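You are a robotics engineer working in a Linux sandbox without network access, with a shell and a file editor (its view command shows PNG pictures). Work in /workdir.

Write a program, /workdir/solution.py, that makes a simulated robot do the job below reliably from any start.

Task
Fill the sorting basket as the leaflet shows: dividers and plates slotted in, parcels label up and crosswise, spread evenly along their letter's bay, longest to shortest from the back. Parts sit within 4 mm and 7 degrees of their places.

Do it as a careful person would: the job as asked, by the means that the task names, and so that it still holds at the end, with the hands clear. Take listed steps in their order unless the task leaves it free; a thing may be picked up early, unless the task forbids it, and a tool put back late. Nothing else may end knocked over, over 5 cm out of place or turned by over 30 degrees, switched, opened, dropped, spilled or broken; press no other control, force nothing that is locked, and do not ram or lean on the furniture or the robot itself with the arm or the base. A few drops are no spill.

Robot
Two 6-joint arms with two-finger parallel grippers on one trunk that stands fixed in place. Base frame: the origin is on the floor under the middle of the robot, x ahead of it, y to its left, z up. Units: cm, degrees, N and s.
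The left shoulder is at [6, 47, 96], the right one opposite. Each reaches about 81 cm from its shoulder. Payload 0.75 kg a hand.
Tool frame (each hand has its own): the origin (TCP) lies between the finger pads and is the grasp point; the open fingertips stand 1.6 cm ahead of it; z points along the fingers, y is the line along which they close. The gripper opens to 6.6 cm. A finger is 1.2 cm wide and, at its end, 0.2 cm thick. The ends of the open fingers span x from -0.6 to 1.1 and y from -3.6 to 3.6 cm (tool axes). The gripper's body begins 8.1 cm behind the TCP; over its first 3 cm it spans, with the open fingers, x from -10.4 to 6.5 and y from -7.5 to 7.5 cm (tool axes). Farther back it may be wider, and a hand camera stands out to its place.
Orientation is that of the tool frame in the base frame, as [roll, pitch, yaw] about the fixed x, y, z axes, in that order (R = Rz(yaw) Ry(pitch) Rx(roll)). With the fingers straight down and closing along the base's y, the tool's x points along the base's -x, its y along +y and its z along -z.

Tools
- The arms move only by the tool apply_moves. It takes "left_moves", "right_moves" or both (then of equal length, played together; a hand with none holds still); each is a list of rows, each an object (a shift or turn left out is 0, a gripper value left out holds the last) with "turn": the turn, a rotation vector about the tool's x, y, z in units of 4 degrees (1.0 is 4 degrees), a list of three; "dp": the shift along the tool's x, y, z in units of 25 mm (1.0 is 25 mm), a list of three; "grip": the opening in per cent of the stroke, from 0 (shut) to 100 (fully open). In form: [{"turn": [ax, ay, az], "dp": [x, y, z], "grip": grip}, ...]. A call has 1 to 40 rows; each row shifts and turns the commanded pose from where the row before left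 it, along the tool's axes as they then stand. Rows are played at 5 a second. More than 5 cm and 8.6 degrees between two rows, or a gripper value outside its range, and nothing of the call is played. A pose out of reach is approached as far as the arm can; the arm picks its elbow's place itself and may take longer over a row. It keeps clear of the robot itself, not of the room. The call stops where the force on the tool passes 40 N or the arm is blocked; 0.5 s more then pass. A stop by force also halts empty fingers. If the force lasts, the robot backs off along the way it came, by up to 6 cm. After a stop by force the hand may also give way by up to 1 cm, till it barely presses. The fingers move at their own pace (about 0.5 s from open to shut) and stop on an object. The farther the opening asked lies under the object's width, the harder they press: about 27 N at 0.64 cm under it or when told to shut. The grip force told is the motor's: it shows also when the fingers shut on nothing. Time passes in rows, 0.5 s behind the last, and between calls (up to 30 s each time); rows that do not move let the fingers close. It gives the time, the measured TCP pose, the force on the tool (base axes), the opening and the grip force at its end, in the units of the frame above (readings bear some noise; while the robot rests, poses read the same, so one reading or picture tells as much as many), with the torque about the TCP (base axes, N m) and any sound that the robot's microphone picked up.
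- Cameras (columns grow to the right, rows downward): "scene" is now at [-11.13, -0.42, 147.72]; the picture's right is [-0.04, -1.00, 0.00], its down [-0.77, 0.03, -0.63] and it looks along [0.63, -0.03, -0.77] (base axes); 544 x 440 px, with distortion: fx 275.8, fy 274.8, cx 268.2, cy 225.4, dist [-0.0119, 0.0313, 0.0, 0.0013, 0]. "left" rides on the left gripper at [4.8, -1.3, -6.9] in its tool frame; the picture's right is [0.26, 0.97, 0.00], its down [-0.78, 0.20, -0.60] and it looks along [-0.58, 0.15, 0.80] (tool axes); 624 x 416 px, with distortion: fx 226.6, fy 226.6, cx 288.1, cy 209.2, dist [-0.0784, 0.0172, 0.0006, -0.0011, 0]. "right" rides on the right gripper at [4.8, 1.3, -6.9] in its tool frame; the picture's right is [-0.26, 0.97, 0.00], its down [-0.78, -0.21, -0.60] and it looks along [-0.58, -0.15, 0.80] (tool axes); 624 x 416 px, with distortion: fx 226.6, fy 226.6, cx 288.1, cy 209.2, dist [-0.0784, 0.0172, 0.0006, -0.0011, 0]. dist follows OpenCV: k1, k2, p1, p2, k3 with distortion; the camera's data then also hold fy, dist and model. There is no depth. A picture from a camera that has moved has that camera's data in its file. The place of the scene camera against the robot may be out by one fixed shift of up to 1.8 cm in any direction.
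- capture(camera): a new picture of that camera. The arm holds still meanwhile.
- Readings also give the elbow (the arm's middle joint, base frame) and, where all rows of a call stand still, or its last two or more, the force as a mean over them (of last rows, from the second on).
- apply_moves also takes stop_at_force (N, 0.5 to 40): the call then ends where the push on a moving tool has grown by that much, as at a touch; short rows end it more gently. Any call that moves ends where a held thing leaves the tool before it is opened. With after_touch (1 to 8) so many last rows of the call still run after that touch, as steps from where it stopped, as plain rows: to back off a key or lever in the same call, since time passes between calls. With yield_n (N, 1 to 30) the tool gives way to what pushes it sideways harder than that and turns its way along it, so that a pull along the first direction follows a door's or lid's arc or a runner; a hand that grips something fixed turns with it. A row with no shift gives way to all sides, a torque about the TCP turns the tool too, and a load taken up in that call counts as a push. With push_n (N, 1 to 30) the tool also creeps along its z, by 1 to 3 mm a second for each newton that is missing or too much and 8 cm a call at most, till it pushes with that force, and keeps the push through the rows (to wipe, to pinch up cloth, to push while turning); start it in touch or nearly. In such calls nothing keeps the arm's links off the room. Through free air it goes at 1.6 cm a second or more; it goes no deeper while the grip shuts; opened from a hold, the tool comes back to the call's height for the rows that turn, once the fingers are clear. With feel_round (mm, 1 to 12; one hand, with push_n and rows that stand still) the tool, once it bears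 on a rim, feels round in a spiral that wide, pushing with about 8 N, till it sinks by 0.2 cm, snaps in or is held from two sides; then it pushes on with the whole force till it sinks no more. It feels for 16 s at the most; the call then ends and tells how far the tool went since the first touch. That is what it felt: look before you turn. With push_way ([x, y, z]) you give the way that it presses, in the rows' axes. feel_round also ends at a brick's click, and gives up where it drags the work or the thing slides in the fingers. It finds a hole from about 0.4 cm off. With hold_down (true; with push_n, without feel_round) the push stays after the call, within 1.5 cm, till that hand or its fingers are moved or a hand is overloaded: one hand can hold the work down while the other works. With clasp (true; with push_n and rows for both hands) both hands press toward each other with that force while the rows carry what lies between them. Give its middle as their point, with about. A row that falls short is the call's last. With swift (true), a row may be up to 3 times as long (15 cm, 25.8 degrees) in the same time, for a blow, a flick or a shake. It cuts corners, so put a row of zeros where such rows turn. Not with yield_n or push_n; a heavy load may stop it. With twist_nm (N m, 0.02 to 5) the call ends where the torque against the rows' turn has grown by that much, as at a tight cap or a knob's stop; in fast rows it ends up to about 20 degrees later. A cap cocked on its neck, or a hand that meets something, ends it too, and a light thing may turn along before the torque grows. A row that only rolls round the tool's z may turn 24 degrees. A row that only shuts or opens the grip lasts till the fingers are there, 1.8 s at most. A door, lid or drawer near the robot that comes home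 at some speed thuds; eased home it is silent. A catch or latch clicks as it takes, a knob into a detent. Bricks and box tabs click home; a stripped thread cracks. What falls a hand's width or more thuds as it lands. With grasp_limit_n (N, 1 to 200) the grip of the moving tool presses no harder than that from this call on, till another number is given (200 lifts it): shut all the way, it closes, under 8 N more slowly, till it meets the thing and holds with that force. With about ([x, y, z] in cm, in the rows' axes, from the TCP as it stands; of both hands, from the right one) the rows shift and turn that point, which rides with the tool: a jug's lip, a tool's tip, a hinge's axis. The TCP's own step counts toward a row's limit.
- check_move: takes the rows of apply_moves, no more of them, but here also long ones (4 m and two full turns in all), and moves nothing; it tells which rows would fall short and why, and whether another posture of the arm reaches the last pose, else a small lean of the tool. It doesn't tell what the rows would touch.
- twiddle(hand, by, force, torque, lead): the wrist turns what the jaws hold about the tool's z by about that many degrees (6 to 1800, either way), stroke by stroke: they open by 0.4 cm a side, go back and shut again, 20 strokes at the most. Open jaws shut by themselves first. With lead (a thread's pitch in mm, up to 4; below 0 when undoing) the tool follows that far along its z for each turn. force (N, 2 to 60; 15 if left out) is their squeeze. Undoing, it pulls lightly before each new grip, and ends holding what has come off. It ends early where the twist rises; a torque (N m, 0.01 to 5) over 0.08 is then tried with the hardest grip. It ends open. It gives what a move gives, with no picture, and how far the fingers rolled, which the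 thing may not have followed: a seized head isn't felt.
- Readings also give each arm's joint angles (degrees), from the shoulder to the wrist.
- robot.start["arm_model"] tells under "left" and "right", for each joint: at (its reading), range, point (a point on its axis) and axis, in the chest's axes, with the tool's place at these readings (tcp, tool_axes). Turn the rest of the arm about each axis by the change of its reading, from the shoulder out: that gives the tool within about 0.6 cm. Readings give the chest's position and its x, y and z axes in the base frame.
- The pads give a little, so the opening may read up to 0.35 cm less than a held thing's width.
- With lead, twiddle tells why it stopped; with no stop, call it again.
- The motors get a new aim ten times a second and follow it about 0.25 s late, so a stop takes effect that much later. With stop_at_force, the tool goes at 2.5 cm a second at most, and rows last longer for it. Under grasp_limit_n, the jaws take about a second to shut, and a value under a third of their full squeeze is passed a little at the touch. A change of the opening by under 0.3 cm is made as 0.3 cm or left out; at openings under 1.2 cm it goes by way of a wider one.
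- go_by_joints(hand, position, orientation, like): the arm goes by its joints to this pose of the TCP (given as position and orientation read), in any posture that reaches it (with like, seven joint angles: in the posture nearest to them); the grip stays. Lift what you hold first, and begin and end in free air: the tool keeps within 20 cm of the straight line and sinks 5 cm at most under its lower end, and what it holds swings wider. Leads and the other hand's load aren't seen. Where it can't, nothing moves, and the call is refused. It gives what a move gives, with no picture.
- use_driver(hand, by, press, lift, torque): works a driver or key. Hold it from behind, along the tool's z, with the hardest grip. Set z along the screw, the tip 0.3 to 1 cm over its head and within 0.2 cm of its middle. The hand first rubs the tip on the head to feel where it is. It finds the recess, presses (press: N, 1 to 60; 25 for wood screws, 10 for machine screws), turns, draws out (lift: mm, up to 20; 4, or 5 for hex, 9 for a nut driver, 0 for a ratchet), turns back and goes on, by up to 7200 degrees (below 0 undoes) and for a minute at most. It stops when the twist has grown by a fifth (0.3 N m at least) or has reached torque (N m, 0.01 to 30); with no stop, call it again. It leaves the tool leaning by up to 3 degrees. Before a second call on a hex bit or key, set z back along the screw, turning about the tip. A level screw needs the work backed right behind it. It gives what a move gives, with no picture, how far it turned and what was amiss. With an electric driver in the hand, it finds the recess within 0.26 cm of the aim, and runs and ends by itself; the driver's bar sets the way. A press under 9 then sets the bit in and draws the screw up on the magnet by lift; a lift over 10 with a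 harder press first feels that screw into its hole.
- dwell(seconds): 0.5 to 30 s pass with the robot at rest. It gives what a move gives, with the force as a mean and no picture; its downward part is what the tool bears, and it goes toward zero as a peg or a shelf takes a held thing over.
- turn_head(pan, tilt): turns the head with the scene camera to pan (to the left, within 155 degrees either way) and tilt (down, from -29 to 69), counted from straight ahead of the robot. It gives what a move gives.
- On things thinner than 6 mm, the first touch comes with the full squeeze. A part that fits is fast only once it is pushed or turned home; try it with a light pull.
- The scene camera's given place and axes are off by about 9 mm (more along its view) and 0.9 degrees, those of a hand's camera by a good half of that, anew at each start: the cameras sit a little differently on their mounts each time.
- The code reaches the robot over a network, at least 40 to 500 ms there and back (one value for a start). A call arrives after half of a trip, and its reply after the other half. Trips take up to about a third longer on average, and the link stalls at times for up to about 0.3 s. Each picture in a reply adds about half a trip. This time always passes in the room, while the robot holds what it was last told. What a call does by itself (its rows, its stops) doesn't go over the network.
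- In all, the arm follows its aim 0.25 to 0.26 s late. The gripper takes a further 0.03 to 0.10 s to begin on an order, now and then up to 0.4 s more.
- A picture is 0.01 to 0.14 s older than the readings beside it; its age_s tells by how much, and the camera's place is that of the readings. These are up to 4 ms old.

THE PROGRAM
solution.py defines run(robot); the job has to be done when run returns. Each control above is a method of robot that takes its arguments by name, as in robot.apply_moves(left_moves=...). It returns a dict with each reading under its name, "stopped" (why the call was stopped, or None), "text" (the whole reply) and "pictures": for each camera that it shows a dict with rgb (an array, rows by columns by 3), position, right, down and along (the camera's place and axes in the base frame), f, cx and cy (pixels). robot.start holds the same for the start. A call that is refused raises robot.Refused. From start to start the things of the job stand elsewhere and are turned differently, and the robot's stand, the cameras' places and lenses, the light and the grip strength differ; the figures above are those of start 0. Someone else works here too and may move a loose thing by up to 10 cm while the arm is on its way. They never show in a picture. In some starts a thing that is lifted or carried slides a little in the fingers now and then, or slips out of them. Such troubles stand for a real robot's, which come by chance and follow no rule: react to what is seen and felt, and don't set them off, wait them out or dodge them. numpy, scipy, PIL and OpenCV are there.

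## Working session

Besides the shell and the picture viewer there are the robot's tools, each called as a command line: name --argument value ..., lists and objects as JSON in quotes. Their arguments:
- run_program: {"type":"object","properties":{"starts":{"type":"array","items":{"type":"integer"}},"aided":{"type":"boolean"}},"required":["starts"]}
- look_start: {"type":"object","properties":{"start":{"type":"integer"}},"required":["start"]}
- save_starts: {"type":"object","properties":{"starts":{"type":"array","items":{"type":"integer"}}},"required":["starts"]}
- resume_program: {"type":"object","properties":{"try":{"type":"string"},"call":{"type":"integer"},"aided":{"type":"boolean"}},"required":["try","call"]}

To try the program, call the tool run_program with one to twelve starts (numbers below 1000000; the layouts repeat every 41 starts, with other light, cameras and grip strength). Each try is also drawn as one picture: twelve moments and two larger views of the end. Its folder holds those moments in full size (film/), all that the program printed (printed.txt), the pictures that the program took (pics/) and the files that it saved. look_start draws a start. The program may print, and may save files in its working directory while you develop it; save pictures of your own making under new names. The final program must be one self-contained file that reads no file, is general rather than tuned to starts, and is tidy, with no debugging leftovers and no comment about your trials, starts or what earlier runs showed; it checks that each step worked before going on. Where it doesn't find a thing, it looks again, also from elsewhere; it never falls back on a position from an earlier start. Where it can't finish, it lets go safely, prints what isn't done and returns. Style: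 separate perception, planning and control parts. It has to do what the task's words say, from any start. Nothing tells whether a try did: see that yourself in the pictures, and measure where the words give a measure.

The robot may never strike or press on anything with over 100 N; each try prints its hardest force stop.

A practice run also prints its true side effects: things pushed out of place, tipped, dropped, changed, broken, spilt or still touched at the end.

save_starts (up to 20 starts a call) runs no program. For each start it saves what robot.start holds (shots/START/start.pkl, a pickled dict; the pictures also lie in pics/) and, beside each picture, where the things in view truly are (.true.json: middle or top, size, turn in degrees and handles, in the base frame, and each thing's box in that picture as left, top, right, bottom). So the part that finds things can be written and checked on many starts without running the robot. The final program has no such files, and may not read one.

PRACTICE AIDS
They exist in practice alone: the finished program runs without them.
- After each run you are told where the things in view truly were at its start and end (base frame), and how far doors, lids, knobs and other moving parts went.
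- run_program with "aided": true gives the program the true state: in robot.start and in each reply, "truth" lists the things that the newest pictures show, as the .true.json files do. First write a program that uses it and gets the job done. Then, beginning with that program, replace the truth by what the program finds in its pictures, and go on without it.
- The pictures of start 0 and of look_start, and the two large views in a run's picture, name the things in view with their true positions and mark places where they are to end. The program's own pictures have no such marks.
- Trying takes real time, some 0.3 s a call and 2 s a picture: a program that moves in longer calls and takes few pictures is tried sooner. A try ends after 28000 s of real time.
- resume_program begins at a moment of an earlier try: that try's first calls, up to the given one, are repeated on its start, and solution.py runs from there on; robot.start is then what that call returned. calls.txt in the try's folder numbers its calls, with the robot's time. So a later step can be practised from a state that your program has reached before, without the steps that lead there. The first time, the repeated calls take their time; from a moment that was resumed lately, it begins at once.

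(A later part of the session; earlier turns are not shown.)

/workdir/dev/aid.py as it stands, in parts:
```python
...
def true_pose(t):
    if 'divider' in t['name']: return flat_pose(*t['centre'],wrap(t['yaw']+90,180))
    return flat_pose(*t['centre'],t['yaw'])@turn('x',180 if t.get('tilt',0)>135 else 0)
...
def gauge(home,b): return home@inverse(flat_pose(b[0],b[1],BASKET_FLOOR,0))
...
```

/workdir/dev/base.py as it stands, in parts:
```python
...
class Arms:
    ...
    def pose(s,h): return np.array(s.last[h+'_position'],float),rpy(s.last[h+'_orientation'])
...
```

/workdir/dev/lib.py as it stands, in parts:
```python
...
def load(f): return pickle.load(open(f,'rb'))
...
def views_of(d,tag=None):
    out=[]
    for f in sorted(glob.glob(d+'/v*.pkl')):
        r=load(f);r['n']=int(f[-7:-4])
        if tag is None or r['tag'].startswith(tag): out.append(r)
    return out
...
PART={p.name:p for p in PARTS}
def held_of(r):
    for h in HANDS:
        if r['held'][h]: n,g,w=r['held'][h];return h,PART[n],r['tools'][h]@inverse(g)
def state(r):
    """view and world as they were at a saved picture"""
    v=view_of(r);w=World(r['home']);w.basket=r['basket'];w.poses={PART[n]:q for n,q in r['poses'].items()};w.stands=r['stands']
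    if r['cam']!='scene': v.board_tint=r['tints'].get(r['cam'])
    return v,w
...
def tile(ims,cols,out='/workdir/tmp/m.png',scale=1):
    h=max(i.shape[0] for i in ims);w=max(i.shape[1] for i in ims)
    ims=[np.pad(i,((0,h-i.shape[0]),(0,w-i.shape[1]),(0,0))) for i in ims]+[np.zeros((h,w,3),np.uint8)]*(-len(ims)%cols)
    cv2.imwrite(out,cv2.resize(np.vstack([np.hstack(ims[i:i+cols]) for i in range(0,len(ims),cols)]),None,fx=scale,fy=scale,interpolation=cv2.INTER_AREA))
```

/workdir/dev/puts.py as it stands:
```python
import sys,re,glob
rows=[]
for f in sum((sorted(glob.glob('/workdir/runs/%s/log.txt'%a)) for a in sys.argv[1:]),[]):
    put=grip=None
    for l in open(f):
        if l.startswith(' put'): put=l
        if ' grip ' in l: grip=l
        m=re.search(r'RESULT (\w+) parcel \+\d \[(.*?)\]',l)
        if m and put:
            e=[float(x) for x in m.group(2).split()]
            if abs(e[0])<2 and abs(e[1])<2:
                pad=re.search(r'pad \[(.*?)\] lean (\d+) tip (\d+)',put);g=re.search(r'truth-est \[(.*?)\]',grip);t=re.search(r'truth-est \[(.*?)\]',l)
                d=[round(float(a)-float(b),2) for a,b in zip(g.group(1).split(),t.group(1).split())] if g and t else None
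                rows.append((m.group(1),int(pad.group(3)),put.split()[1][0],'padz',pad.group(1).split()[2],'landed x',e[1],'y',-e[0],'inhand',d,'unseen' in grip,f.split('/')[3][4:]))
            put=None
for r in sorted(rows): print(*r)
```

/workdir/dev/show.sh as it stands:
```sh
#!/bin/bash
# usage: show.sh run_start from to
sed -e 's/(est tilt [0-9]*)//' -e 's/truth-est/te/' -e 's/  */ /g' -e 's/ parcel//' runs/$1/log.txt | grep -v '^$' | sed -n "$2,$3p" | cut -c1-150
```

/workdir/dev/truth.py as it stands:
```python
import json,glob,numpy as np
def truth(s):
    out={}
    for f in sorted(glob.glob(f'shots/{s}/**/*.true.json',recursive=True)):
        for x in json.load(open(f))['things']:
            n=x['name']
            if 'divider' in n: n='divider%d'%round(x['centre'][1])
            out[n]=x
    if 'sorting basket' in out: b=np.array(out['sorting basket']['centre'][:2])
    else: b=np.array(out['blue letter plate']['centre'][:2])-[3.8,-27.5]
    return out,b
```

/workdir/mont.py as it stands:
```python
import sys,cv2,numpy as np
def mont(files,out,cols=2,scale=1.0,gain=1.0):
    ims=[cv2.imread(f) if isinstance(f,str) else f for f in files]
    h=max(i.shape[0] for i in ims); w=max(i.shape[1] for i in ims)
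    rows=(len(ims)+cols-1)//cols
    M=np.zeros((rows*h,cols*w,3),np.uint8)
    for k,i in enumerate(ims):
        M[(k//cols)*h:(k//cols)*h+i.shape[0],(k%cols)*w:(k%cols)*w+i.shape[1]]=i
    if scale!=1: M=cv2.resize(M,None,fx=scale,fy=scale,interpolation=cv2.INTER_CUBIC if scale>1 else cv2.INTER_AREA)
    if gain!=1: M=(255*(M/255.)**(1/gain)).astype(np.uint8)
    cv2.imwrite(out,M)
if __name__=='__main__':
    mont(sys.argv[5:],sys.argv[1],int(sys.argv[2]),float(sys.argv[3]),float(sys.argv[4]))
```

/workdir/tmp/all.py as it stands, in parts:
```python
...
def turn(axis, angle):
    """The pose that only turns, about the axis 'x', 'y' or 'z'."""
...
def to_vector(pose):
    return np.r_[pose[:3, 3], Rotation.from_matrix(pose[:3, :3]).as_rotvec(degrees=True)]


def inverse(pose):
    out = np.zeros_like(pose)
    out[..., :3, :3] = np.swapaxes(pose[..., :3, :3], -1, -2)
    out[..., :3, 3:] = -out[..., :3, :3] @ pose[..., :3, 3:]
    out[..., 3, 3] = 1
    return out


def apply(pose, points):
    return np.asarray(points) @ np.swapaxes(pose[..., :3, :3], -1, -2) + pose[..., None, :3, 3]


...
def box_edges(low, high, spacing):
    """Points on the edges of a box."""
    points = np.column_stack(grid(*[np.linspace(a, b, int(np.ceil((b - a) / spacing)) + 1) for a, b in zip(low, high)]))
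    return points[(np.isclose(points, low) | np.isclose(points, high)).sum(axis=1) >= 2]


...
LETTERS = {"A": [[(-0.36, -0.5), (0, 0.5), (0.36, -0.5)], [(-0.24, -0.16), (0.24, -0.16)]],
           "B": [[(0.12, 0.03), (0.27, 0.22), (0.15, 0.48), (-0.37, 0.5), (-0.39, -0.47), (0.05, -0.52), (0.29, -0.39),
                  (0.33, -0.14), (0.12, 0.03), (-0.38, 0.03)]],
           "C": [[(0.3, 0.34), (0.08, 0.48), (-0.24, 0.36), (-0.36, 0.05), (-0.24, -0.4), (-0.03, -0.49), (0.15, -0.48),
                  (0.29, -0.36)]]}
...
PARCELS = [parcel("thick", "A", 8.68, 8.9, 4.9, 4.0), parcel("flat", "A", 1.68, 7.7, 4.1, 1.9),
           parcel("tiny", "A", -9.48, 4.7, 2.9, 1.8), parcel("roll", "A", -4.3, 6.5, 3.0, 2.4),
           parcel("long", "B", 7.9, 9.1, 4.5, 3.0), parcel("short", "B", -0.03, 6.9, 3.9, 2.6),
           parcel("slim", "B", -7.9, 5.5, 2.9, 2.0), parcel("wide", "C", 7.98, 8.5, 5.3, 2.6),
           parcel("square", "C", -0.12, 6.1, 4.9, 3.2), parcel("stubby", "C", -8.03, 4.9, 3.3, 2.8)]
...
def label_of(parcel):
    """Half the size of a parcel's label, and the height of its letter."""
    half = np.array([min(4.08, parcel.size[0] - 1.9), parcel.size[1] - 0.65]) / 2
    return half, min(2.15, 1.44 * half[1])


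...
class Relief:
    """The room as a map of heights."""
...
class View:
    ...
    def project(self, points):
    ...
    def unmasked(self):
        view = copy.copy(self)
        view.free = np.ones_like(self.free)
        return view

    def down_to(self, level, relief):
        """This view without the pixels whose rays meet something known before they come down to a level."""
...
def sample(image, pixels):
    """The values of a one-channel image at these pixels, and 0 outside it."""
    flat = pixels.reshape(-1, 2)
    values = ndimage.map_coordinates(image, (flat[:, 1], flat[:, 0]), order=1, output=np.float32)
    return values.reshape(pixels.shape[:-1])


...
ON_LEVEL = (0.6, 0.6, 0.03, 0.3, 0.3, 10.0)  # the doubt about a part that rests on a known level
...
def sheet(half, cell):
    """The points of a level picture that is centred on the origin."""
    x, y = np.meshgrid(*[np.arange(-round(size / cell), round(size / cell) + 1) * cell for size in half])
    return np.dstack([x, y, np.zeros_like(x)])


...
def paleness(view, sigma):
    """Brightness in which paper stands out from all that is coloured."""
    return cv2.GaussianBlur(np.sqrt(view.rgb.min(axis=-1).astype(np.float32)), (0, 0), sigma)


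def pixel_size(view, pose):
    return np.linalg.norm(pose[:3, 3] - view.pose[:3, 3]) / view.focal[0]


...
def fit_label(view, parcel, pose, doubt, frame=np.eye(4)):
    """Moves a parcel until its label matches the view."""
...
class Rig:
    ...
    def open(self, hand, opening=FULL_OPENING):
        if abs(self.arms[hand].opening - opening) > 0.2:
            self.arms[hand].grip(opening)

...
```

```bash
cd /workdir && python3 dev/puts.py '016*'; dev/show.sh 016_start20 1 400 | grep -v "^ v[0-9]* grip\|confirm" | cut -c1-130 | head -120
```

```text
flat 0 l padz 0.31 landed x 0.04 y -0.09 inhand [0.1, -0.15, 0.12] False start0
flat 7 r padz -0.16 landed x -0.49 y 0.47 inhand [0.01, 0.05, 0.11] False start20
flat 7 r padz 0.49 landed x -0.14 y 0.05 inhand [0.0, 0.0, 0.14] False start20
flat 7 r padz 0.5 landed x -0.59 y 0.11 inhand [-0.02, 0.1, 0.09] False start20
flat 13 l padz 0.37 landed x -0.17 y -0.17 inhand [0.05, -0.04, 0.14] False start12
flat 13 r padz 0.21 landed x -0.53 y 0.23 inhand [0.04, 0.09, 0.07] False start20
flat 13 r padz 0.29 landed x -0.71 y 0.17 inhand [0.11, 0.04, 0.16] False start20
flat 13 r padz 0.29 landed x -0.58 y 0.3 inhand [0.05, 0.09, 0.09] False start20
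flat 13 r padz 0.3 landed x -0.58 y 0.17 inhand [-0.05, 0.07, 0.13] False start20
flat 13 r padz 0.77 landed x -0.59 y 0.3 inhand [-0.03, 0.02, 0.18] False start20
flat 19 l padz 0.46 landed x -0.52 y 0.34 inhand [0.12, -0.02, 0.07] False start20
flat 25 l padz 0.49 landed x -0.22 y -0.03 inhand [0.11, -0.01, 0.14] False start7
long 13 r padz -0.05 landed x -0.25 y -0.14 inhand [0.0, -0.07, -0.05] False start20
long 13 r padz 0.06 landed x -0.29 y -0.1 inhand [-0.02, -0.08, -0.01] False start12
long 13 r padz 0.07 landed x -0.39 y -0.0 inhand [-0.12, 0.09, -0.01] True start20
long 13 r padz 0.1 landed x -0.39 y -0.04 inhand [-0.13, 0.0, -0.13] False start12
long 13 r padz 0.28 landed x -0.38 y 0.01 inhand [-0.15, 0.01, 0.0] False start20
long 13 r padz 0.35 landed x -0.48 y -0.01 inhand [-0.11, 0.12, -0.08] False start20
long 13 r padz 0.35 landed x -0.24 y 0.05 inhand [-0.01, -0.05, -0.24] True start20
long 13 r padz 0.38 landed x -0.46 y -0.09 inhand [-0.23, -0.02, -0.19] False start12
long 13 r padz 0.38 landed x -0.39 y 0.2 inhand [-0.14, -0.01, -0.14] False start12
long 13 r padz 0.38 landed x -0.19 y -0.14 inhand [-0.03, -0.05, 0.02] False start7
long 13 r padz 0.38 landed x -0.1 y 0.26 inhand [0.24, 0.28, -0.34] True start0
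long 13 r padz 0.4 landed x -0.46 y 0.05 inhand [-0.15, 0.07, -0.14] False start12
long 13 r padz 0.4 landed x -0.41 y 0.01 inhand [-0.13, -0.03, -0.11] False start12
long 13 r padz 0.44 landed x -0.46 y -0.08 inhand [-0.19, -0.01, 0.01] False start20
long 13 r padz 0.44 landed x -0.44 y 0.05 inhand [-0.11, -0.01, -0.12] False start12
long 13 r padz 0.46 landed x -0.47 y -0.2 inhand [-0.05, -0.1, -0.19] False start12
long 13 r padz 0.49 landed x -0.46 y -0.04 inhand [-0.11, 0.0, -0.16] False start12
long 13 r padz 0.49 landed x -0.45 y -0.02 inhand [-0.18, -0.02, -0.14] False start12
long 13 r padz 0.52 landed x -0.33 y 0.01 inhand [-0.16, -0.07, -0.09] False start12
long 25 r padz -0.03 landed x -0.0 y -0.0 inhand [0.08, -0.04, -0.05] False start0
roll 0 l padz 0.02 landed x -0.07 y -0.1 inhand [0.01, -0.25, 0.21] False start0
roll 0 l padz 0.37 landed x -0.0 y -0.29 inhand [0.09, -0.22, 0.28] True start20
roll 0 l padz 0.5 landed x -0.0 y 0.02 inhand [0.02, -0.02, -0.01] False start7
roll 0 r padz 0.34 landed x 0.1 y 0.15 inhand [0.02, 0.2, 0.17] False start20
roll 7 l padz 0.42 landed x -0.02 y 0.01 inhand [0.08, 0.01, 0.01] False start12
short 0 l padz 0.38 landed x 0.07 y -0.01 inhand [0.07, -0.09, 0.13] False start0
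short 0 r padz -0.31 landed x 0.11 y -0.02 inhand [0.17, 0.19, 0.1] False start20
short 13 l padz 0.38 landed x -0.17 y -0.11 inhand [0.03, -0.2, 0.19] False start12
short 13 l padz 0.42 landed x -0.06 y -0.05 inhand [-0.02, 0.0, 0.13] False start7
slim 13 l padz 0.31 landed x 0.16 y -0.11 inhand [0.09, -0.07, -0.01] False start12
slim 13 l padz 0.32 landed x 0.01 y -0.04 inhand [0.0, -0.2, -0.0] False start0
slim 13 l padz 0.37 landed x 0.04 y -0.14 inhand [0.09, -0.07, 0.14] False start7
slim 13 r padz 0.42 landed x 0.02 y -0.11 inhand [0.03, -0.16, 0.15] False start20
square 0 r padz 0.02 landed x -0.04 y -0.12 inhand [-0.02, 0.03, 0.02] False start12
square 0 r padz 0.25 landed x -0.16 y -0.0 inhand [-0.03, 0.0, -0.03] False start7
square 0 r padz 0.3 landed x -0.3 y -0.22 inhand [-0.05, -0.01, 0.01] False start12
square 0 r padz 0.43 landed x -0.1 y -0.05 inhand [0.05, -0.09, 0.13] False start20
square 0 r padz 0.43 landed x -0.03 y 0.01 inhand [0.04, -0.14, 0.01] False start0
stubby 7 r padz 0.28 landed x 0.08 y 0.11 inhand [-0.09, 0.11, 0.14] False start7
stubby 7 r padz 0.37 landed x 0.07 y 0.2 inhand [0.09, 0.13, 0.15] False start20
stubby 7 r padz 0.51 landed x 0.01 y -0.16 inhand [0.05, -0.11, 0.03] False start0
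thick 13 l padz 0.89 landed x -0.57 y -0.02 inhand [-0.24, 0.16, 0.1] False start0
thick 13 l padz 1.02 landed x -0.69 y 0.01 inhand [-0.25, 0.03, 0.11] False start0
thick 19 l padz -0.02 landed x -0.55 y -0.1 inhand [0.1, -0.25, 0.21] False start7
thick 19 l padz 0.07 landed x -0.41 y 0.06 inhand [0.21, -0.07, -0.23] True start0
thick 19 l padz 0.25 landed x -0.4 y -0.03 inhand [0.13, -0.06, 0.08] True start0
thick 19 l padz 0.33 landed x -0.18 y -0.07 inhand [0.12, -0.06, 0.11] False start12
thick 25 l padz -0.01 landed x -0.01 y 0.0 inhand [-0.06, 0.06, 0.0] True start20
tiny 13 l padz 0.46 landed x 0.15 y 0.11 inhand [0.04, 0.24, 0.22] False start7
tiny 13 l padz 0.59 landed x 0.02 y 0.26 inhand [-0.01, 0.44, 0.29] False start20
tiny 19 l padz 0.35 landed x -0.02 y 0.02 inhand [-0.06, 0.13, 0.15] False start12
tiny 19 l padz 0.45 landed x 0.0 y 0.16 inhand [-0.03, 0.14, 0.27] False start0
wide 13 r padz 0.28 landed x -0.18 y 0.05 inhand [-0.01, -0.01, 0.0] False start7
wide 13 r padz 0.33 landed x 0.06 y 0.0 inhand [0.01, 0.03, 0.1] False start20
wide 13 r padz 0.44 landed x -0.22 y 0.04 inhand [0.07, 0.03, 0.08] False start0
wide 13 r padz 0.51 landed x 0.08 y 0.08 inhand [0.06, 0.08, -0.14] False start12
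home [ 40.73 -14.25] -0.6706770275464718 t=96 real 74 call 34 v14
survey t=133 real 201 call 57 v25 missing []
left divider t=133 real 201 call 57 v25
 pick right axis y pad [0. 0. 1.9] lean 0 tip 0 at [ 39.01 -50.2 79.72]
 put right axis y pad [-0.08 0. 1.87] lean 0 tip 0 at [40.79 -8.68 80.1 ]
 seated [-0.18 0.09 -0.08 0.27 -0.02 0.13]
 v28 RESULT left divider +0 [0. 0. 0. 0.] te [ 0.03 0.02 -0. ] yaw -0 tilt 0 
right divider t=199 real 258 call 79 v29
 pick right axis y pad [0. 0. 1.9] lean 0 tip 0 at [ 39.26 -55.51 79.69]
 put right axis y pad [-0.08 0. 1.8 ] lean 0 tip 0 at [ 40.64 -19.81 80.1 ]
 seated [-0.07 -0.02 -0.09 0.02 -0.1 -0.05]
 v32 RESULT right divider +0 [0. 0. 0. 0.] te [-0.22 -0.02 -0. ] yaw -0 tilt 0 
plate A t=233 real 297 call 102 v33
 pick right axis y pad [0. 0. 1.3] lean 50 tip 0 at [ 44.29 -41.83 78.56]
 put right axis y pad [0.08 0. 1.33] lean 50 tip 0 at [55.9 -3.25 89.8 ]
 basket unseen [ 0.02 -0. ] 0.03
 basket unseen [ 0.02 -0. ] 0.03
 seated [-0.23 -0.1 -0.01 -0.26 0.78 0.01]
 basket unseen [ 0.02 -0. ] 0.03
 v37 RESULT plate A +1 [-0. 0. 0. 0.] te [ 0.01 -0.09 0. ] yaw 0 tilt 0 
plate B t=274 real 344 call 129 v38
 pick right axis y pad [0. 0. 1.3] lean 20 tip 0 at [ 53.33 -41.92 78.55]
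 put right axis y pad [-0.05 0. 1.19] lean 20 tip 0 at [ 55.72 -14.4 89.8 ]
 peck failed [-0.11 0.28 1.46 0.83 0.92 -0.41]
 peck failed [-0.14 0.22 1.43 0.66 1.02 -0.54]
 peck failed [-0.12 0.38 1.41 1.03 1.11 -0.39]
 peck failed [-0.1 0.26 1.43 0.84 1.03 -0.21]
 peck failed [-0.1 0.16 1.46 0.84 1.12 -0.42]
 peck failed [-0.27 0.01 1.46 0.93 1.02 -0.05]
 peck failed [-0.02 0.33 1.37 0.94 1.12 -0.55]
 peck failed [-0.04 0.29 1.38 0.94 1.12 -0.45]
 peck failed [-0.01 -0.04 1.44 0.45 0.85 -0.06]
 peck failed [ 0.01 0.22 1.4 0.84 1.03 -0.32]
 peck failed [-0.09 0.31 1.39 0.84 1.13 -0.21]
 peck failed [ 0.03 0.06 1.44 0.75 1.03 -0.48]
 peck failed [-0.03 0.07 1.38 0.84 1.12 -0.42]
 peck failed [-0.01 -0.11 1.41 0.46 0.95 -0.07]
 EXC Trouble('the plate B does not go in')
 TROUBLE t=361 real 467 call 200 v41 NoneType: None
 RELOCATE t=365 real 473 call 202 v41
 put right axis y pad [-0.05 0. 1.19] lean 20 tip 0 at [ 55.79 -14.4 89.8 ]
 seated [ 0.06 0.06 -0.01 0.33 0.36 -0.07]
 v45 RESULT plate B +0 [0. 0. 0. 0.] te [ 0.07 -0.11 0. ] yaw -0 tilt 0 
plate C t=396 real 515 call 223 v46
 pick right axis y pad [0. 0. 1.3] lean 0 tip 0 at [ 48.73 -41.89 78.55]
 put right axis y pad [0.03 0. 1.18] lean 0 tip 0 at [ 55.64 -25.49 89.8 ]
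 peck failed [ 0.05 0.23 1.32 1.16 0.32 -0.16]
 peck failed [-0.04 0.2 1.37 0.84 0.14 0.06]
 seated [ 0.03 0.14 -0.05 0.44 0.06 -0.07]
 v49 RESULT plate C +0 [0. 0. 0. 0.] te [ 0.11 -0.07 0. ] yaw 0 tilt 0 
thick t=436 real 562 call 254 v50
 pick left axis y pad [1.4 0. 0. ] lean 10 tip 0 at [43.96 23.29 77.79]
 put left axis y pad [ 1.45 0. -0.01] lean 10 tip 25 at [49.52 -3.13 78.2 ]
 basket [-0.84 0.35 -1.4 ] [-0.75 0.37] -1.10
 v53 RESULT thick +0 [-0. -0.01 0. 0.04] te [-0.03 0.04 -0. ] yaw 2 tilt 0 
flat t=468 real 593 call 271 v54
 pick right axis y pad [-0.7 0. -0.4] lean 0 tip 0 at [ 34.81 -42.12 76.76]
 pass handover to left at [ 32.98 6. 107. ]
 v56 offer moved 0.41 180 te [ 0.11 0.33 -0.06] yaw 0 tilt 116 
 pass handover to left at [ 32.98 6. 107. ]
 v58 offer moved 0.08 0 te [ 0.16 0.28 -0.02] yaw 0 tilt 116 
 put left axis y pad [-2.2 0. 0.46] lean 10 tip 19 at [42. -2.77 77.15]
 basket unseen [-0.75 0.37] -1.10
 basket [ 0.68 -0.37 0.98] [-0.01 0.07] -0.00
 v61 RESULT flat +0 [-0.34 -0.52 -0.01 -1.23] te [-0.06 -0.08 -0.04] yaw 0 tilt 0 
 pick right axis y pad [0.7 0. 0.4] lean 0 tip 0 at [42.02 -2.68 77.14]
 put right axis y pad [0.69 0. 0.35] lean 0 tip 7 at [42.52 -3.08 77.15]
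 basket [-0.71 0.34 -0.96] [-0.76 0.38] -1.13
 put right axis y pad [0.62 0.05 0.77] lean 0 tip 13 at [42. -2.76 77.15]
 basket [ 0.67 -0.23 0.45] [-0.04 0. ] -0.08
 v66 RESULT flat +0 [-0.3 -0.59 0. 0.16] te [ 0.03 0.03 -0.05] yaw -0 tilt 0 
 pick right axis y pad [0.7 0. 0.4] lean 0 tip 0 at [41.93 -2.79 77.15]
 put right axis y pad [0.79 0. 0.29] lean 0 tip 13 at [42.52 -3.09 77.15]
 basket [-0.51 0.15 0.1 ] [-0.57 0.16] 0.02
 basket [ 0.55 -0.15 -0.11] [-0.02 0. ] -0.09
 v70 RESULT flat +0 [-0.17 -0.71 0. 0.37] te [-0.06 0.06 -0.05] yaw -0 tilt 0 
 pick right axis y pad [0.7 0. 0.4] lean 0 tip 0 at [41.83 -2.92 77.15]
 put right axis y pad [0.62 0. 0.43] lean 0 tip 13 at [42.51 -3.1 77.15]
 basket [-0.74 0.34 -1.02] [-0.78 0.36] -1.10
 put right axis y pad [0.69 0.08 0.3 ] lean 0 tip 13 at [41.97 -2.78 77.15]
 basket [ 0.62 -0.24 0.59] [-0.04 -0.01] -0.09
 v75 RESULT flat +0 [-0.17 -0.58 0. 0.24] te [ 0.03 0.07 -0.05] yaw -0 tilt 0 
 pick right axis y pad [0.7 0. 0.4] lean 0 tip 0 at [41.94 -2.93 77.15]
 put right axis y pad [0.78 0. 0.26] lean 0 tip 7 at [42.53 -3.08 77.15]
 basket [-0.73 0.32 -0.98] [-0.75 0.36] -1.07
 put right axis y pad [0.76 0.06 0.21] lean 0 tip 13 at [41.99 -2.78 77.15]
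 basket [ 0.19 -0.17 0.94] [-0.58 0.18] -0.13
 basket [ 0.56 -0.14 0.07] [-0.02 0.03] -0.07
 v80 RESULT flat +0 [-0.23 -0.53 0. 0.48] te [-0.04 -0.03 -0.05] yaw -0 tilt 0 
 pick right axis y pad [0.7 0. 0.4] lean 0 tip 0 at [42.01 -2.83 77.15]
 put right axis y pad [0.75 0. 0.26] lean 0 tip 7 at [42.49 -3.09 77.15]
 basket [-0.67 0.31 -0.9 ] [-0.73 0.34] -0.99
 put right axis y pad [ 0.81 0.08 -0.16] lean 0 tip 7 at [42. -2.8 77.15]
 basket unseen [-0.73 0.34] -1.08
 basket [ 0.71 -0.3 0.98] [-0.03 0.02] -0.10
 v85 RESULT flat +0 [-0.47 -0.49 0. -1.13] te [ 0.03 0.04 -0.05] yaw 0 tilt 0 
 pick right axis y pad [0.7 0. 0.4] lean 0 tip 0 at [42.04 -2.61 77.15]
 put right axis y pad [0.7 0. 0.28] lean 0 tip 7 at [42.5 -3.08 77.15]
 basket [-0.72 0.31 -0.98] [-0.77 0.34] -1.06
 put right axis y pad [0.65 0.07 0.29] lean 0 tip 13 at [41.97 -2.79 77.15]
 basket [ 0.14 -0.15 0.83] [-0.63 0.19] -0.28
 basket [ 0.6 -0.17 0.2 ] [-0.03 0.01] -0.07
 v90 RESULT flat +0 [-0.3 -0.58 0. 0.85] te [ 0.02 0.02 -0.05] yaw 0 tilt 0 
 pick right axis y pad [0.7 0. 0.4] lean 0 tip 0 at [41.94 -2.78 77.15]
 put right axis y pad [0.74 0. 0.38] lean 0 tip 7 at [42.52 -3.09 77.15]
 basket [-0.72 0.35 -1.01] [-0.75 0.37] -1.09
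 put right axis y pad [0.66 0.04 0.5 ] lean 0 tip 7 at [42.01 -2.77 77.15]
 basket [ 0.35 -0.3 1.73] [-0.43 0.05] 0.80
 basket [ 0.4 -0.05 -0.88] [-0.03 0. ] -0.07
 v95 RESULT flat +0 [-0.11 -0.59 0.01 0.54] te [ 0.02 0.02 -0.06] yaw -0 tilt 0 
tiny t=732 real 852 call 446 v96
 pick left axis y pad [1.4 0. 0.4] lean 10 tip 0 at [52.82 11.69 76.7 ]
 put left axis y pad [1.31 0. 0.37] lean 11 tip 0 at [45.99 24.69 76.7 ]
 v99 RESULT tiny +0 [-27.84 14.16 -0.41 88.91] te [ 0. -0.1 0.01] yaw -2 tilt 0 
 pick left axis y pad [0. 0. 0.4] lean 0 tip 0 at [45.88 24.7 76.69]
 put left axis y pad [-0.1 0. 0.27] lean 0 tip 13 at [31.36 -2.96 77.1 ]
 put left axis y pad [-0.31 0.12 0.59] lean 0 tip 13 at [31.37 -2.93 77.1 ]
 v104 RESULT tiny +0 [-0.26 0.02 0. 1.28] te [-0.04 -0.09 -0. ] yaw -1 tilt 0 
roll t=804 real 923 call 499 v105
 pick left axis y pad [0. 0. 0.4] lean 0 tip 0 at [26.34 12.46 77. ]
```

```bash
cd /workdir && ls runs/016_start20 | grep -v '^v' ; cat runs/016_start20/printed.txt; tail -5 runs/016_start20/calls.txt
```

```text
calls.txt
film
film.png
log.txt
pics
printed.txt
solution.py
trouble: the plate B does not go in
trouble: no free route for the right arm
The basket is filled as the leaflet shows.
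902 1566.6 s apply_moves
903 1568.0 s apply_moves
904 1568.0 s capture
905 1573.7 s apply_moves
906 1573.7 s capture
```

```bash
cd /workdir && cat > tmp/lab.py <<'E'
exec(open('/workdir/dev/lib.py').read())
import json
out={p.name:[] for p in PARCELS}
for d in sorted(glob.glob('runs/016_start*')):
    R=views_of(d)
    b0=None
    for r in R:
        for t in r['truth'] or []:
            if t['name']=='sorting basket' and b0 is None: b0=t['centre'][:2]
    cnt=collections.Counter()
    for r in R:
        if r['cam']=='scene' or 'poses' not in r or not r['truth'] or not r['tints']: continue
        if not r['tag'].startswith(('confirm','result')): continue
        v,w=state(r);G=gauge(r['home'],b0)
        for t in r['truth']:
            p=PART.get(t['name'])
            if p is None or p.kind!='parcel' or t.get('tilt',0)>0 or p not in w.poses: continue
            q=G@true_pose(t)
            if np.linalg.norm(q[:3,3]-v.pose[:3,3])>27 or cnt[p.name,r['tag']]>=2: continue
            if sample(v.free,v.project(apply(q,box_edges(-p.size/2,p.size/2,1)))).min()<.99: continue
            vv=v.down_to(q[2,3]+p.size[2]/2,Relief(w,without=p))
            f=fit_label(vv,p,q,ON_LEVEL)
            if f.score>.87 and f.seen>.99:
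                cnt[p.name,r['tag']]+=1
                pts=sheet([3.2,3.0],0.04)+[0,0,p.size[2]/2]
                im=sample(paleness(v,0.3),v.project(apply(f.pose,pts)))
                out[p.name].append((im,to_vector(inverse(q)@f.pose),f.score,pixel_size(v,q),d[-2:],r['n'],t['yaw']))
pickle.dump(out,open('tmp/labs.pkl','wb'))
ims=[]
for p in PARCELS:
    L=out[p.name];e=np.array([l[1] for l in L])
    print(p.name,len(L),'fit-truth',e.mean(0)[[0,1,2,5]],'sd',e.std(0)[[0,1,5]],'score %.3f'%np.mean([l[2] for l in L]))
    m=np.mean([l[0]/np.percentile(l[0],90) for l in L],axis=0)[::-1]
    im=cv2.cvtColor(cv2.resize((np.clip(m,0,1.1)*230).astype(np.uint8),None,fx=2,fy=2),cv2.COLOR_GRAY2BGR)
    half,let=label_of(p);c=np.array(im.shape[1::-1])/2
    cv2.rectangle(im,tuple(np.round(c-half/0.02).astype(int)),tuple(np.round(c+half/.02).astype(int)),(0,0,255),1)
    cv2.polylines(im,[np.round(c+np.array(s)*let/.02*[1,-1]).astype(np.int32) for s in LETTERS[p.letter]],False,(0,255,0),1)
    ims.append(im)
tile(ims,4)
E
time python3 tmp/lab.py
```

```text
thick parcel 6 fit-truth [ 0.02 -0.01 -0.01 -1.73] sd [0.12 0.11 0.32] score 0.955
flat parcel 3 fit-truth [0.01 0.01 0.01 0.01] sd [0.01 0.03 0.36] score 0.956
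tiny parcel 10 fit-truth [-0.08 -0.06 -0.    1.66] sd [0.09 0.12 0.36] score 0.952
roll parcel 8 fit-truth [-0.05 -0.09 -0.   -0.08] sd [0.06 0.09 0.27] score 0.953
long parcel 5 fit-truth [-0.01  0.03  0.    0.03] sd [0.06 0.03 0.32] score 0.946
short parcel 9 fit-truth [ 0.02 -0.03 -0.    0.9 ] sd [0.07 0.08 0.17] score 0.950
slim parcel 11 fit-truth [ 0.03 -0.09 -0.   -0.06] sd [0.15 0.12 0.27] score 0.940
wide parcel 6 fit-truth [-0.02 -0.01 -0.01 -0.93] sd [0.06 0.07 0.21] score 0.972
square parcel 1 fit-truth [-0.   -0.    0.   -0.09] sd [0. 0. 0.] score 0.960
stubby parcel 8 fit-truth [-0.09  0.03 -0.    1.23] sd [0.07 0.09 0.28] score 0.955
real	0m10.031s
user	0m8.682s
sys	0m1.182s
```

View /workdir/tmp/m.png

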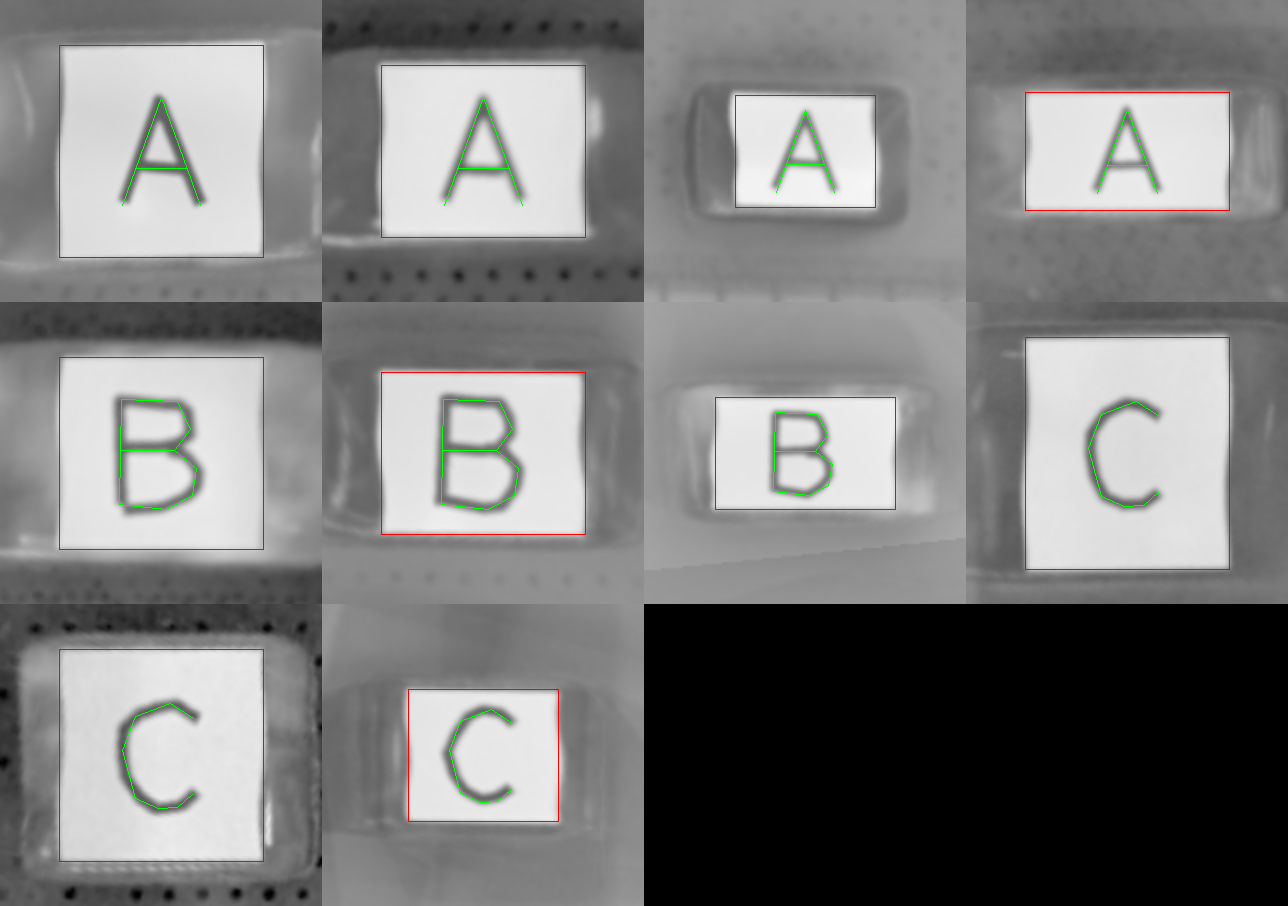

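```bash
cd /workdir && cat > tmp/lab2.py <<'E'
exec(open('/workdir/dev/lib.py').read())
out=load('tmp/labs.pkl')
P=sheet([3.2,3.0],0.04)[...,:2]
from scipy.special import erf
def render(p,x,blur):
    hx,hy,rot,cx,cy,lx,ly,lr,lh,la,lw=x
    R=turn('z',rot)[:2,:2];q=(P-[cx,cy])@R
    box=np.prod(0.5*(1+erf((np.array([hx,hy])-abs(q))/blur/2**.5)),axis=-1)
    d=np.full(P.shape[:2],9.)
    for s in LETTERS[p.letter]:
        s=(np.array(s)*[la,1]*lh)@turn('z',lr)[:2,:2].T+[lx,ly]
        for a,b in zip(s,s[1:]):
            t=np.clip((q-a)@(b-a)/((b-a)@(b-a)),0,1);d=np.minimum(d,np.linalg.norm(q-a-t[...,None]*(b-a),axis=-1))
    ink=.5*(erf((d+lw/2)/blur/2**.5)-erf((d-lw/2)/blur/2**.5))
    return box,ink
for p in PARCELS:
    L=out[p.name];m=np.mean([(l[0]/np.percentile(l[0],90)) for l in L],axis=0)
    half,let=label_of(p);sel=(abs(P)<half+[.45,.22]).all(-1)
    def res(x):
        box,ink=render(p,x[:-1],x[-1]);A=np.column_stack([box[sel],ink[sel],1-box[sel],(1-box[sel])*P[sel][:,0],(1-box[sel])*P[sel][:,1],(1-box[sel])*P[sel][:,1]**2])
        return np.r_[A@np.linalg.lstsq(A,m[sel],rcond=None)[0]-m[sel],(x[10]-.2)*3]
    r=least_squares(res,[*half,0,0,0,0,0,0,let,1,.2,.1]);x=r.x
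    e=np.array([l[1] for l in L])
    print('%-14s'%p.name,'half',np.round(x[:2],3),'d',np.round(x[:2]-half,3),'rot(true) %.1f'%(x[2]+e[:,5].mean()),'c',x[3:5],'letter at',x[5:7],'rot %.1f h %.2f (%.2f) asp %.2f blur %.2f'%(x[7],x[8],let,x[9],x[11]))
rat={p.name:[] for p in PARCELS}
for d in sorted(glob.glob('runs/016_start*')):
    R=views_of(d);b0=next(t['centre'][:2] for r in R for t in r['truth'] or [] if t['name']=='sorting basket')
    for r in R:
        if not r['tag'].startswith('grip') or not r['truth']: continue
        h,p,pose=held_of(r)
        t=next((t for t in r['truth'] if t['name']==p.name),None)
        if p.kind!='parcel' or t is None or pose[2,2]<.7 or len(rat[p.name])>40: continue
        v,w=state(r);c=apply(gauge(r['home'],b0),[t['centre']])[0]
        q=pose.copy();q[:3,3]=c
        f=fit_label(v.unmasked(),p,q,(1,1,1,5,5,5))
        top=lambda q:apply(q,[(0,0,p.size[2]/2)])[0]-v.pose[:3,3]
        q=f.pose.copy();q[:3,3]=c
        rat[p.name].append((np.linalg.norm(top(f.pose))/np.linalg.norm(top(q)),np.linalg.norm(top(q)),f.score,f.seen,int(d.split('start')[1])))
for k,v in rat.items():
    v=np.array(v);print(k,len(v),'ratio by start',np.round([v[v[:,4]==s,0].mean() for s in (0,7,12,20) if (v[:,4]==s).any()],3).tolist(),'dist %.1f score %.2f..%.2f seen %.2f'%(v[:,1].mean(),v[:,2].min(),v[:,2].max(),v[:,3].mean()))
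E
time python3 tmp/lab2.py
```

```text
thick parcel   half [2.02 2.14] d [-0.02  0.01] rot(true) -2.1 c [ 0.01 -0.01] letter at [-0.03  0.01] rot 1.4 h 1.95 (2.15) asp 1.06 blur 0.06
flat parcel    half [2.04 1.75] d [-0.    0.03] rot(true) -0.0 c [-0.01 -0.  ] letter at [ 0.02 -0.04] rot 0.0 h 1.99 (2.15) asp 1.10 blur 0.07
tiny parcel    half [1.42 1.14] d [0.02 0.01] rot(true) 1.7 c [ 0.01 -0.01] letter at [-0.01  0.01] rot -1.4 h 1.42 (1.62) asp 1.14 blur 0.07
roll parcel    half [2.02 1.19] d [-0.02  0.01] rot(true) -0.2 c [ 0.02 -0.01] letter at [-0.03  0.  ] rot 0.6 h 1.56 (1.69) asp 1.11 blur 0.06
long parcel    half [2.02 1.95] d [-0.02  0.02] rot(true) -0.2 c [-0.02 -0.01] letter at [0.04 0.02] rot 1.6 h 2.09 (2.15) asp 1.04 blur 0.08
short parcel   half [2.02 1.64] d [-0.02  0.01] rot(true) 1.0 c [-0.03 -0.01] letter at [0.05 0.01] rot -1.4 h 2.10 (2.15) asp 1.02 blur 0.06
slim parcel    half [1.84 1.12] d [ 0.04 -0.  ] rot(true) -0.3 c [ 0.01 -0.01] letter at [-0.02  0.  ] rot -0.3 h 1.54 (1.62) asp 1.01 blur 0.05
wide parcel    half [2.03 2.33] d [-0.01  0.01] rot(true) -1.1 c [ 0.   -0.01] letter at [-0.01  0.01] rot 1.0 h 2.13 (2.15) asp 0.99 blur 0.06
square parcel  half [2.03 2.12] d [-0.01  0.  ] rot(true) -0.3 c [ 0.02 -0.01] letter at [-0.01  0.01] rot 1.0 h 2.16 (2.15) asp 1.06 blur 0.07
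stubby parcel  half [1.52 1.32] d [ 0.02 -0.  ] rot(true) 1.0 c [ 0.01 -0.03] letter at [-0.01  0.06] rot -1.2 h 1.85 (1.91) asp 1.02 blur 0.06Traceback (most recent call last):
  File "/workdir/tmp/lab2.py", line 30, in <module>
    h,p,pose=held_of(r)
    ^^^^^^^^
TypeError: cannot unpack non-iterable NoneType object

real	0m17.082s
user	0m33.311s
sys	0m0.248s
```

```bash
cd /workdir && python3 - <<'E'
s=open('tmp/lab2.py').read()
i=s.index('for p in PARCELS:\n    L=out');j=s.index('rat={')
s=s[:i]+s[j:]
s=s.replace("if not r['tag'].startswith('grip') or not r['truth']: continue","if not r['tag'].startswith('grip') or not r['truth'] or r['cam']=='scene' or not r['held'][r['cam']]: continue")
open('tmp/lab3.py','w').write(s)
E
time python3 tmp/lab3.py
```

```text
thick parcel 16 ratio by start [1.004, 1.021, 1.013, 1.021] dist 8.2 score 0.83..0.93 seen 1.00
flat parcel 30 ratio by start [1.034, 1.024, 1.024, 1.006] dist 7.6 score 0.89..0.96 seen 1.00
tiny parcel 16 ratio by start [1.036, 1.028, 1.026, 1.047] dist 9.3 score 0.84..0.96 seen 1.00
roll parcel 11 ratio by start [1.039, 1.001, 1.002, 1.022] dist 8.3 score 0.88..0.94 seen 1.00
long parcel 40 ratio by start [1.017, 1.016, 0.99, 0.999] dist 7.6 score 0.88..0.95 seen 1.00
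short parcel 10 ratio by start [1.016, 1.02, 1.015, 0.982] dist 8.5 score 0.07..0.95 seen 1.00
slim parcel 17 ratio by start [1.019, 1.032, 1.019, 1.019] dist 9.0 score 0.68..0.95 seen 1.00
wide parcel 8 ratio by start [0.998, 0.991, 1.008, 0.997] dist 7.8 score 0.95..0.98 seen 1.00
square parcel 12 ratio by start [1.017, 0.98, 0.992, 1.011] dist 6.9 score 0.91..0.94 seen 1.00
stubby parcel 18 ratio by start [1.031, 0.994, 0.997] dist 8.5 score 0.26..0.97 seen 1.00
real	0m8.971s
user	0m8.634s
sys	0m0.430s
```

```bash
cd /workdir && cat > tmp/lab4.py <<'E'
exec(open('/workdir/dev/lib.py').read())
from scipy.special import erf
out={p.name:[] for p in PARCELS}
for d in sorted(glob.glob('runs/016_start*')):
    for r in views_of(d,'grip'):
        if r['cam']=='scene' or not r['held'][r['cam']]: continue
        h,p,pose=held_of(r)
        if p.kind!='parcel' or pose[2,2]<.7 or len(out[p.name])>14: continue
        v,w=state(r)
        f=fit_label(v.unmasked(),p,pose,(1,1,1,5,5,5))
        if f.score>.87:
            im=sample(v.rgb.min(-1).astype(np.float32),v.project(apply(f.pose,sheet([3.2,3.0],0.03)+[0,0,p.size[2]/2])))
            out[p.name].append(im/np.percentile(im,90))
P=sheet([3.2,3.0],0.03)[...,:2]
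far=dict(thick=(2.02,2.14),flat=(2.04,1.75),tiny=(1.42,1.14),roll=(2.02,1.19),long=(2.02,1.95),short=(2.02,1.64),slim=(1.84,1.12),wide=(2.03,2.33),square=(2.03,2.12),stubby=(1.52,1.32))
ims=[]
for p in PARCELS:
    m=np.mean(out[p.name],axis=0);half,let=label_of(p);sel=(abs(P)<half+[.3,.18]).all(-1);Q=P[sel]
    n=[len(s) for s in LETTERS[p.letter]];V0=np.vstack(LETTERS[p.letter])*let
    def res(x):
        hx,hy,rot,cx,cy,lw,blur=x[:7];V=x[7:].reshape(-1,2);q=Q-[cx,cy]
        box=np.prod(0.5*(1+erf((np.array([hx,hy])-abs(q@turn('z',rot)[:2,:2]))/blur/2**.5)),axis=-1)
        d=np.full(len(Q),9.)
        for s in np.split(V,np.cumsum(n)[:-1]):
            for a,b in zip(s,s[1:]):
                t=np.clip((q-a)@(b-a)/((b-a)@(b-a)),0,1);d=np.minimum(d,np.linalg.norm(q-a-t[...,None]*(b-a),axis=-1))
        ink=.5*(erf((d+lw/2)/blur/2**.5)-erf((d-lw/2)/blur/2**.5))
        A=np.column_stack([box,ink,1-box,(1-box)*Q[:,0],(1-box)*Q[:,1],(1-box)*Q[:,1]**2])
        return np.r_[A@np.linalg.lstsq(A,m[sel],rcond=None)[0]-m[sel],(V-V0).ravel()*.5]
    x=least_squares(res,[*half,0,0,0,.2,.05,*V0.ravel()],max_nfev=15).x
    s=np.mean(np.array(far[p.name.split()[0]])/x[:2]);V=x[7:].reshape(-1,2)*s
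    print(p.name,'scale %.3f'%s,'half',x[:2]*s,'rot %.1f lw %.3f'%(x[2],x[5]*s),'h %.2f w %.2f'%(np.ptp(V[:,1]),np.ptp(V[:,0])),np.round((V/np.ptp(V[:,1])),2).tolist())
    ims.append(cv2.cvtColor(cv2.resize((np.clip(m[::-1],0,1.1)*230).astype(np.uint8),None,fx=1.2,fy=1.2),cv2.COLOR_GRAY2BGR))
tile(ims,5)
E
time python3 tmp/lab4.py
```

```text
thick parcel scale 1.000 half [2.07 2.09] rot -0.2 lw 0.221 h 2.01 w 1.51 [[-0.35, -0.46], [-0.02, 0.5], [0.4, -0.5], [-0.2, -0.15], [0.26, -0.19]]
flat parcel scale 1.000 half [2.06 1.73] rot -0.0 lw 0.240 h 1.97 w 1.52 [[-0.37, -0.48], [0.0, 0.5], [0.41, -0.5], [-0.26, -0.21], [0.31, -0.23]]
tiny parcel scale 0.990 half [1.42 1.14] rot 0.1 lw 0.168 h 1.52 w 1.20 [[-0.38, -0.49], [0.04, 0.47], [0.41, -0.53], [-0.24, -0.16], [0.3, -0.2]]
roll parcel scale 0.989 half [2.06 1.17] rot -0.1 lw 0.197 h 1.57 w 1.21 [[-0.4, -0.48], [-0.03, 0.52], [0.37, -0.46], [-0.29, -0.19], [0.26, -0.17]]
long parcel scale 1.013 half [2.05 1.93] rot -0.2 lw 0.244 h 2.21 w 1.66 [[0.12, 0.01], [0.29, 0.19], [0.24, 0.43], [-0.38, 0.48], [-0.34, -0.52], [0.02, -0.51], [0.34, -0.37], [0.37, -0.17], [0.15, 0.07], [-0.36, 0.05]]
short parcel scale 0.996 half [2.05 1.62] rot -0.1 lw 0.266 h 2.21 w 1.57 [[0.15, 0.01], [0.27, 0.23], [0.17, 0.45], [-0.33, 0.48], [-0.38, -0.43], [0.15, -0.52], [0.31, -0.32], [0.33, -0.15], [0.19, 0.02], [-0.36, 0.04]]
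slim parcel scale 0.992 half [1.85 1.11] rot -0.0 lw 0.169 h 1.66 w 1.10 [[0.12, 0.03], [0.22, 0.2], [0.14, 0.44], [-0.39, 0.49], [-0.4, -0.44], [0.03, -0.51], [0.26, -0.31], [0.26, -0.13], [0.12, 0.03], [-0.4, 0.03]]
wide parcel scale 0.999 half [2.05 2.31] rot -0.1 lw 0.226 h 2.07 w 1.41 [[0.29, 0.38], [0.02, 0.49], [-0.23, 0.37], [-0.37, 0.12], [-0.27, -0.36], [-0.07, -0.5], [0.17, -0.51], [0.31, -0.42]]
square parcel scale 0.997 half [2.04 2.11] rot -0.1 lw 0.251 h 2.11 w 1.48 [[0.32, 0.36], [0.13, 0.48], [-0.21, 0.39], [-0.37, 0.22], [-0.34, -0.22], [-0.07, -0.52], [0.2, -0.49], [0.32, -0.38]]
stubby parcel scale 0.994 half [1.52 1.32] rot -0.3 lw 0.207 h 1.84 w 1.29 [[0.3, 0.39], [0.06, 0.52], [-0.18, 0.44], [-0.41, 0.04], [-0.26, -0.33], [-0.04, -0.48], [0.14, -0.46], [0.27, -0.38]]
real	0m41.396s
user	1m13.933s
sys	0m0.293s
```

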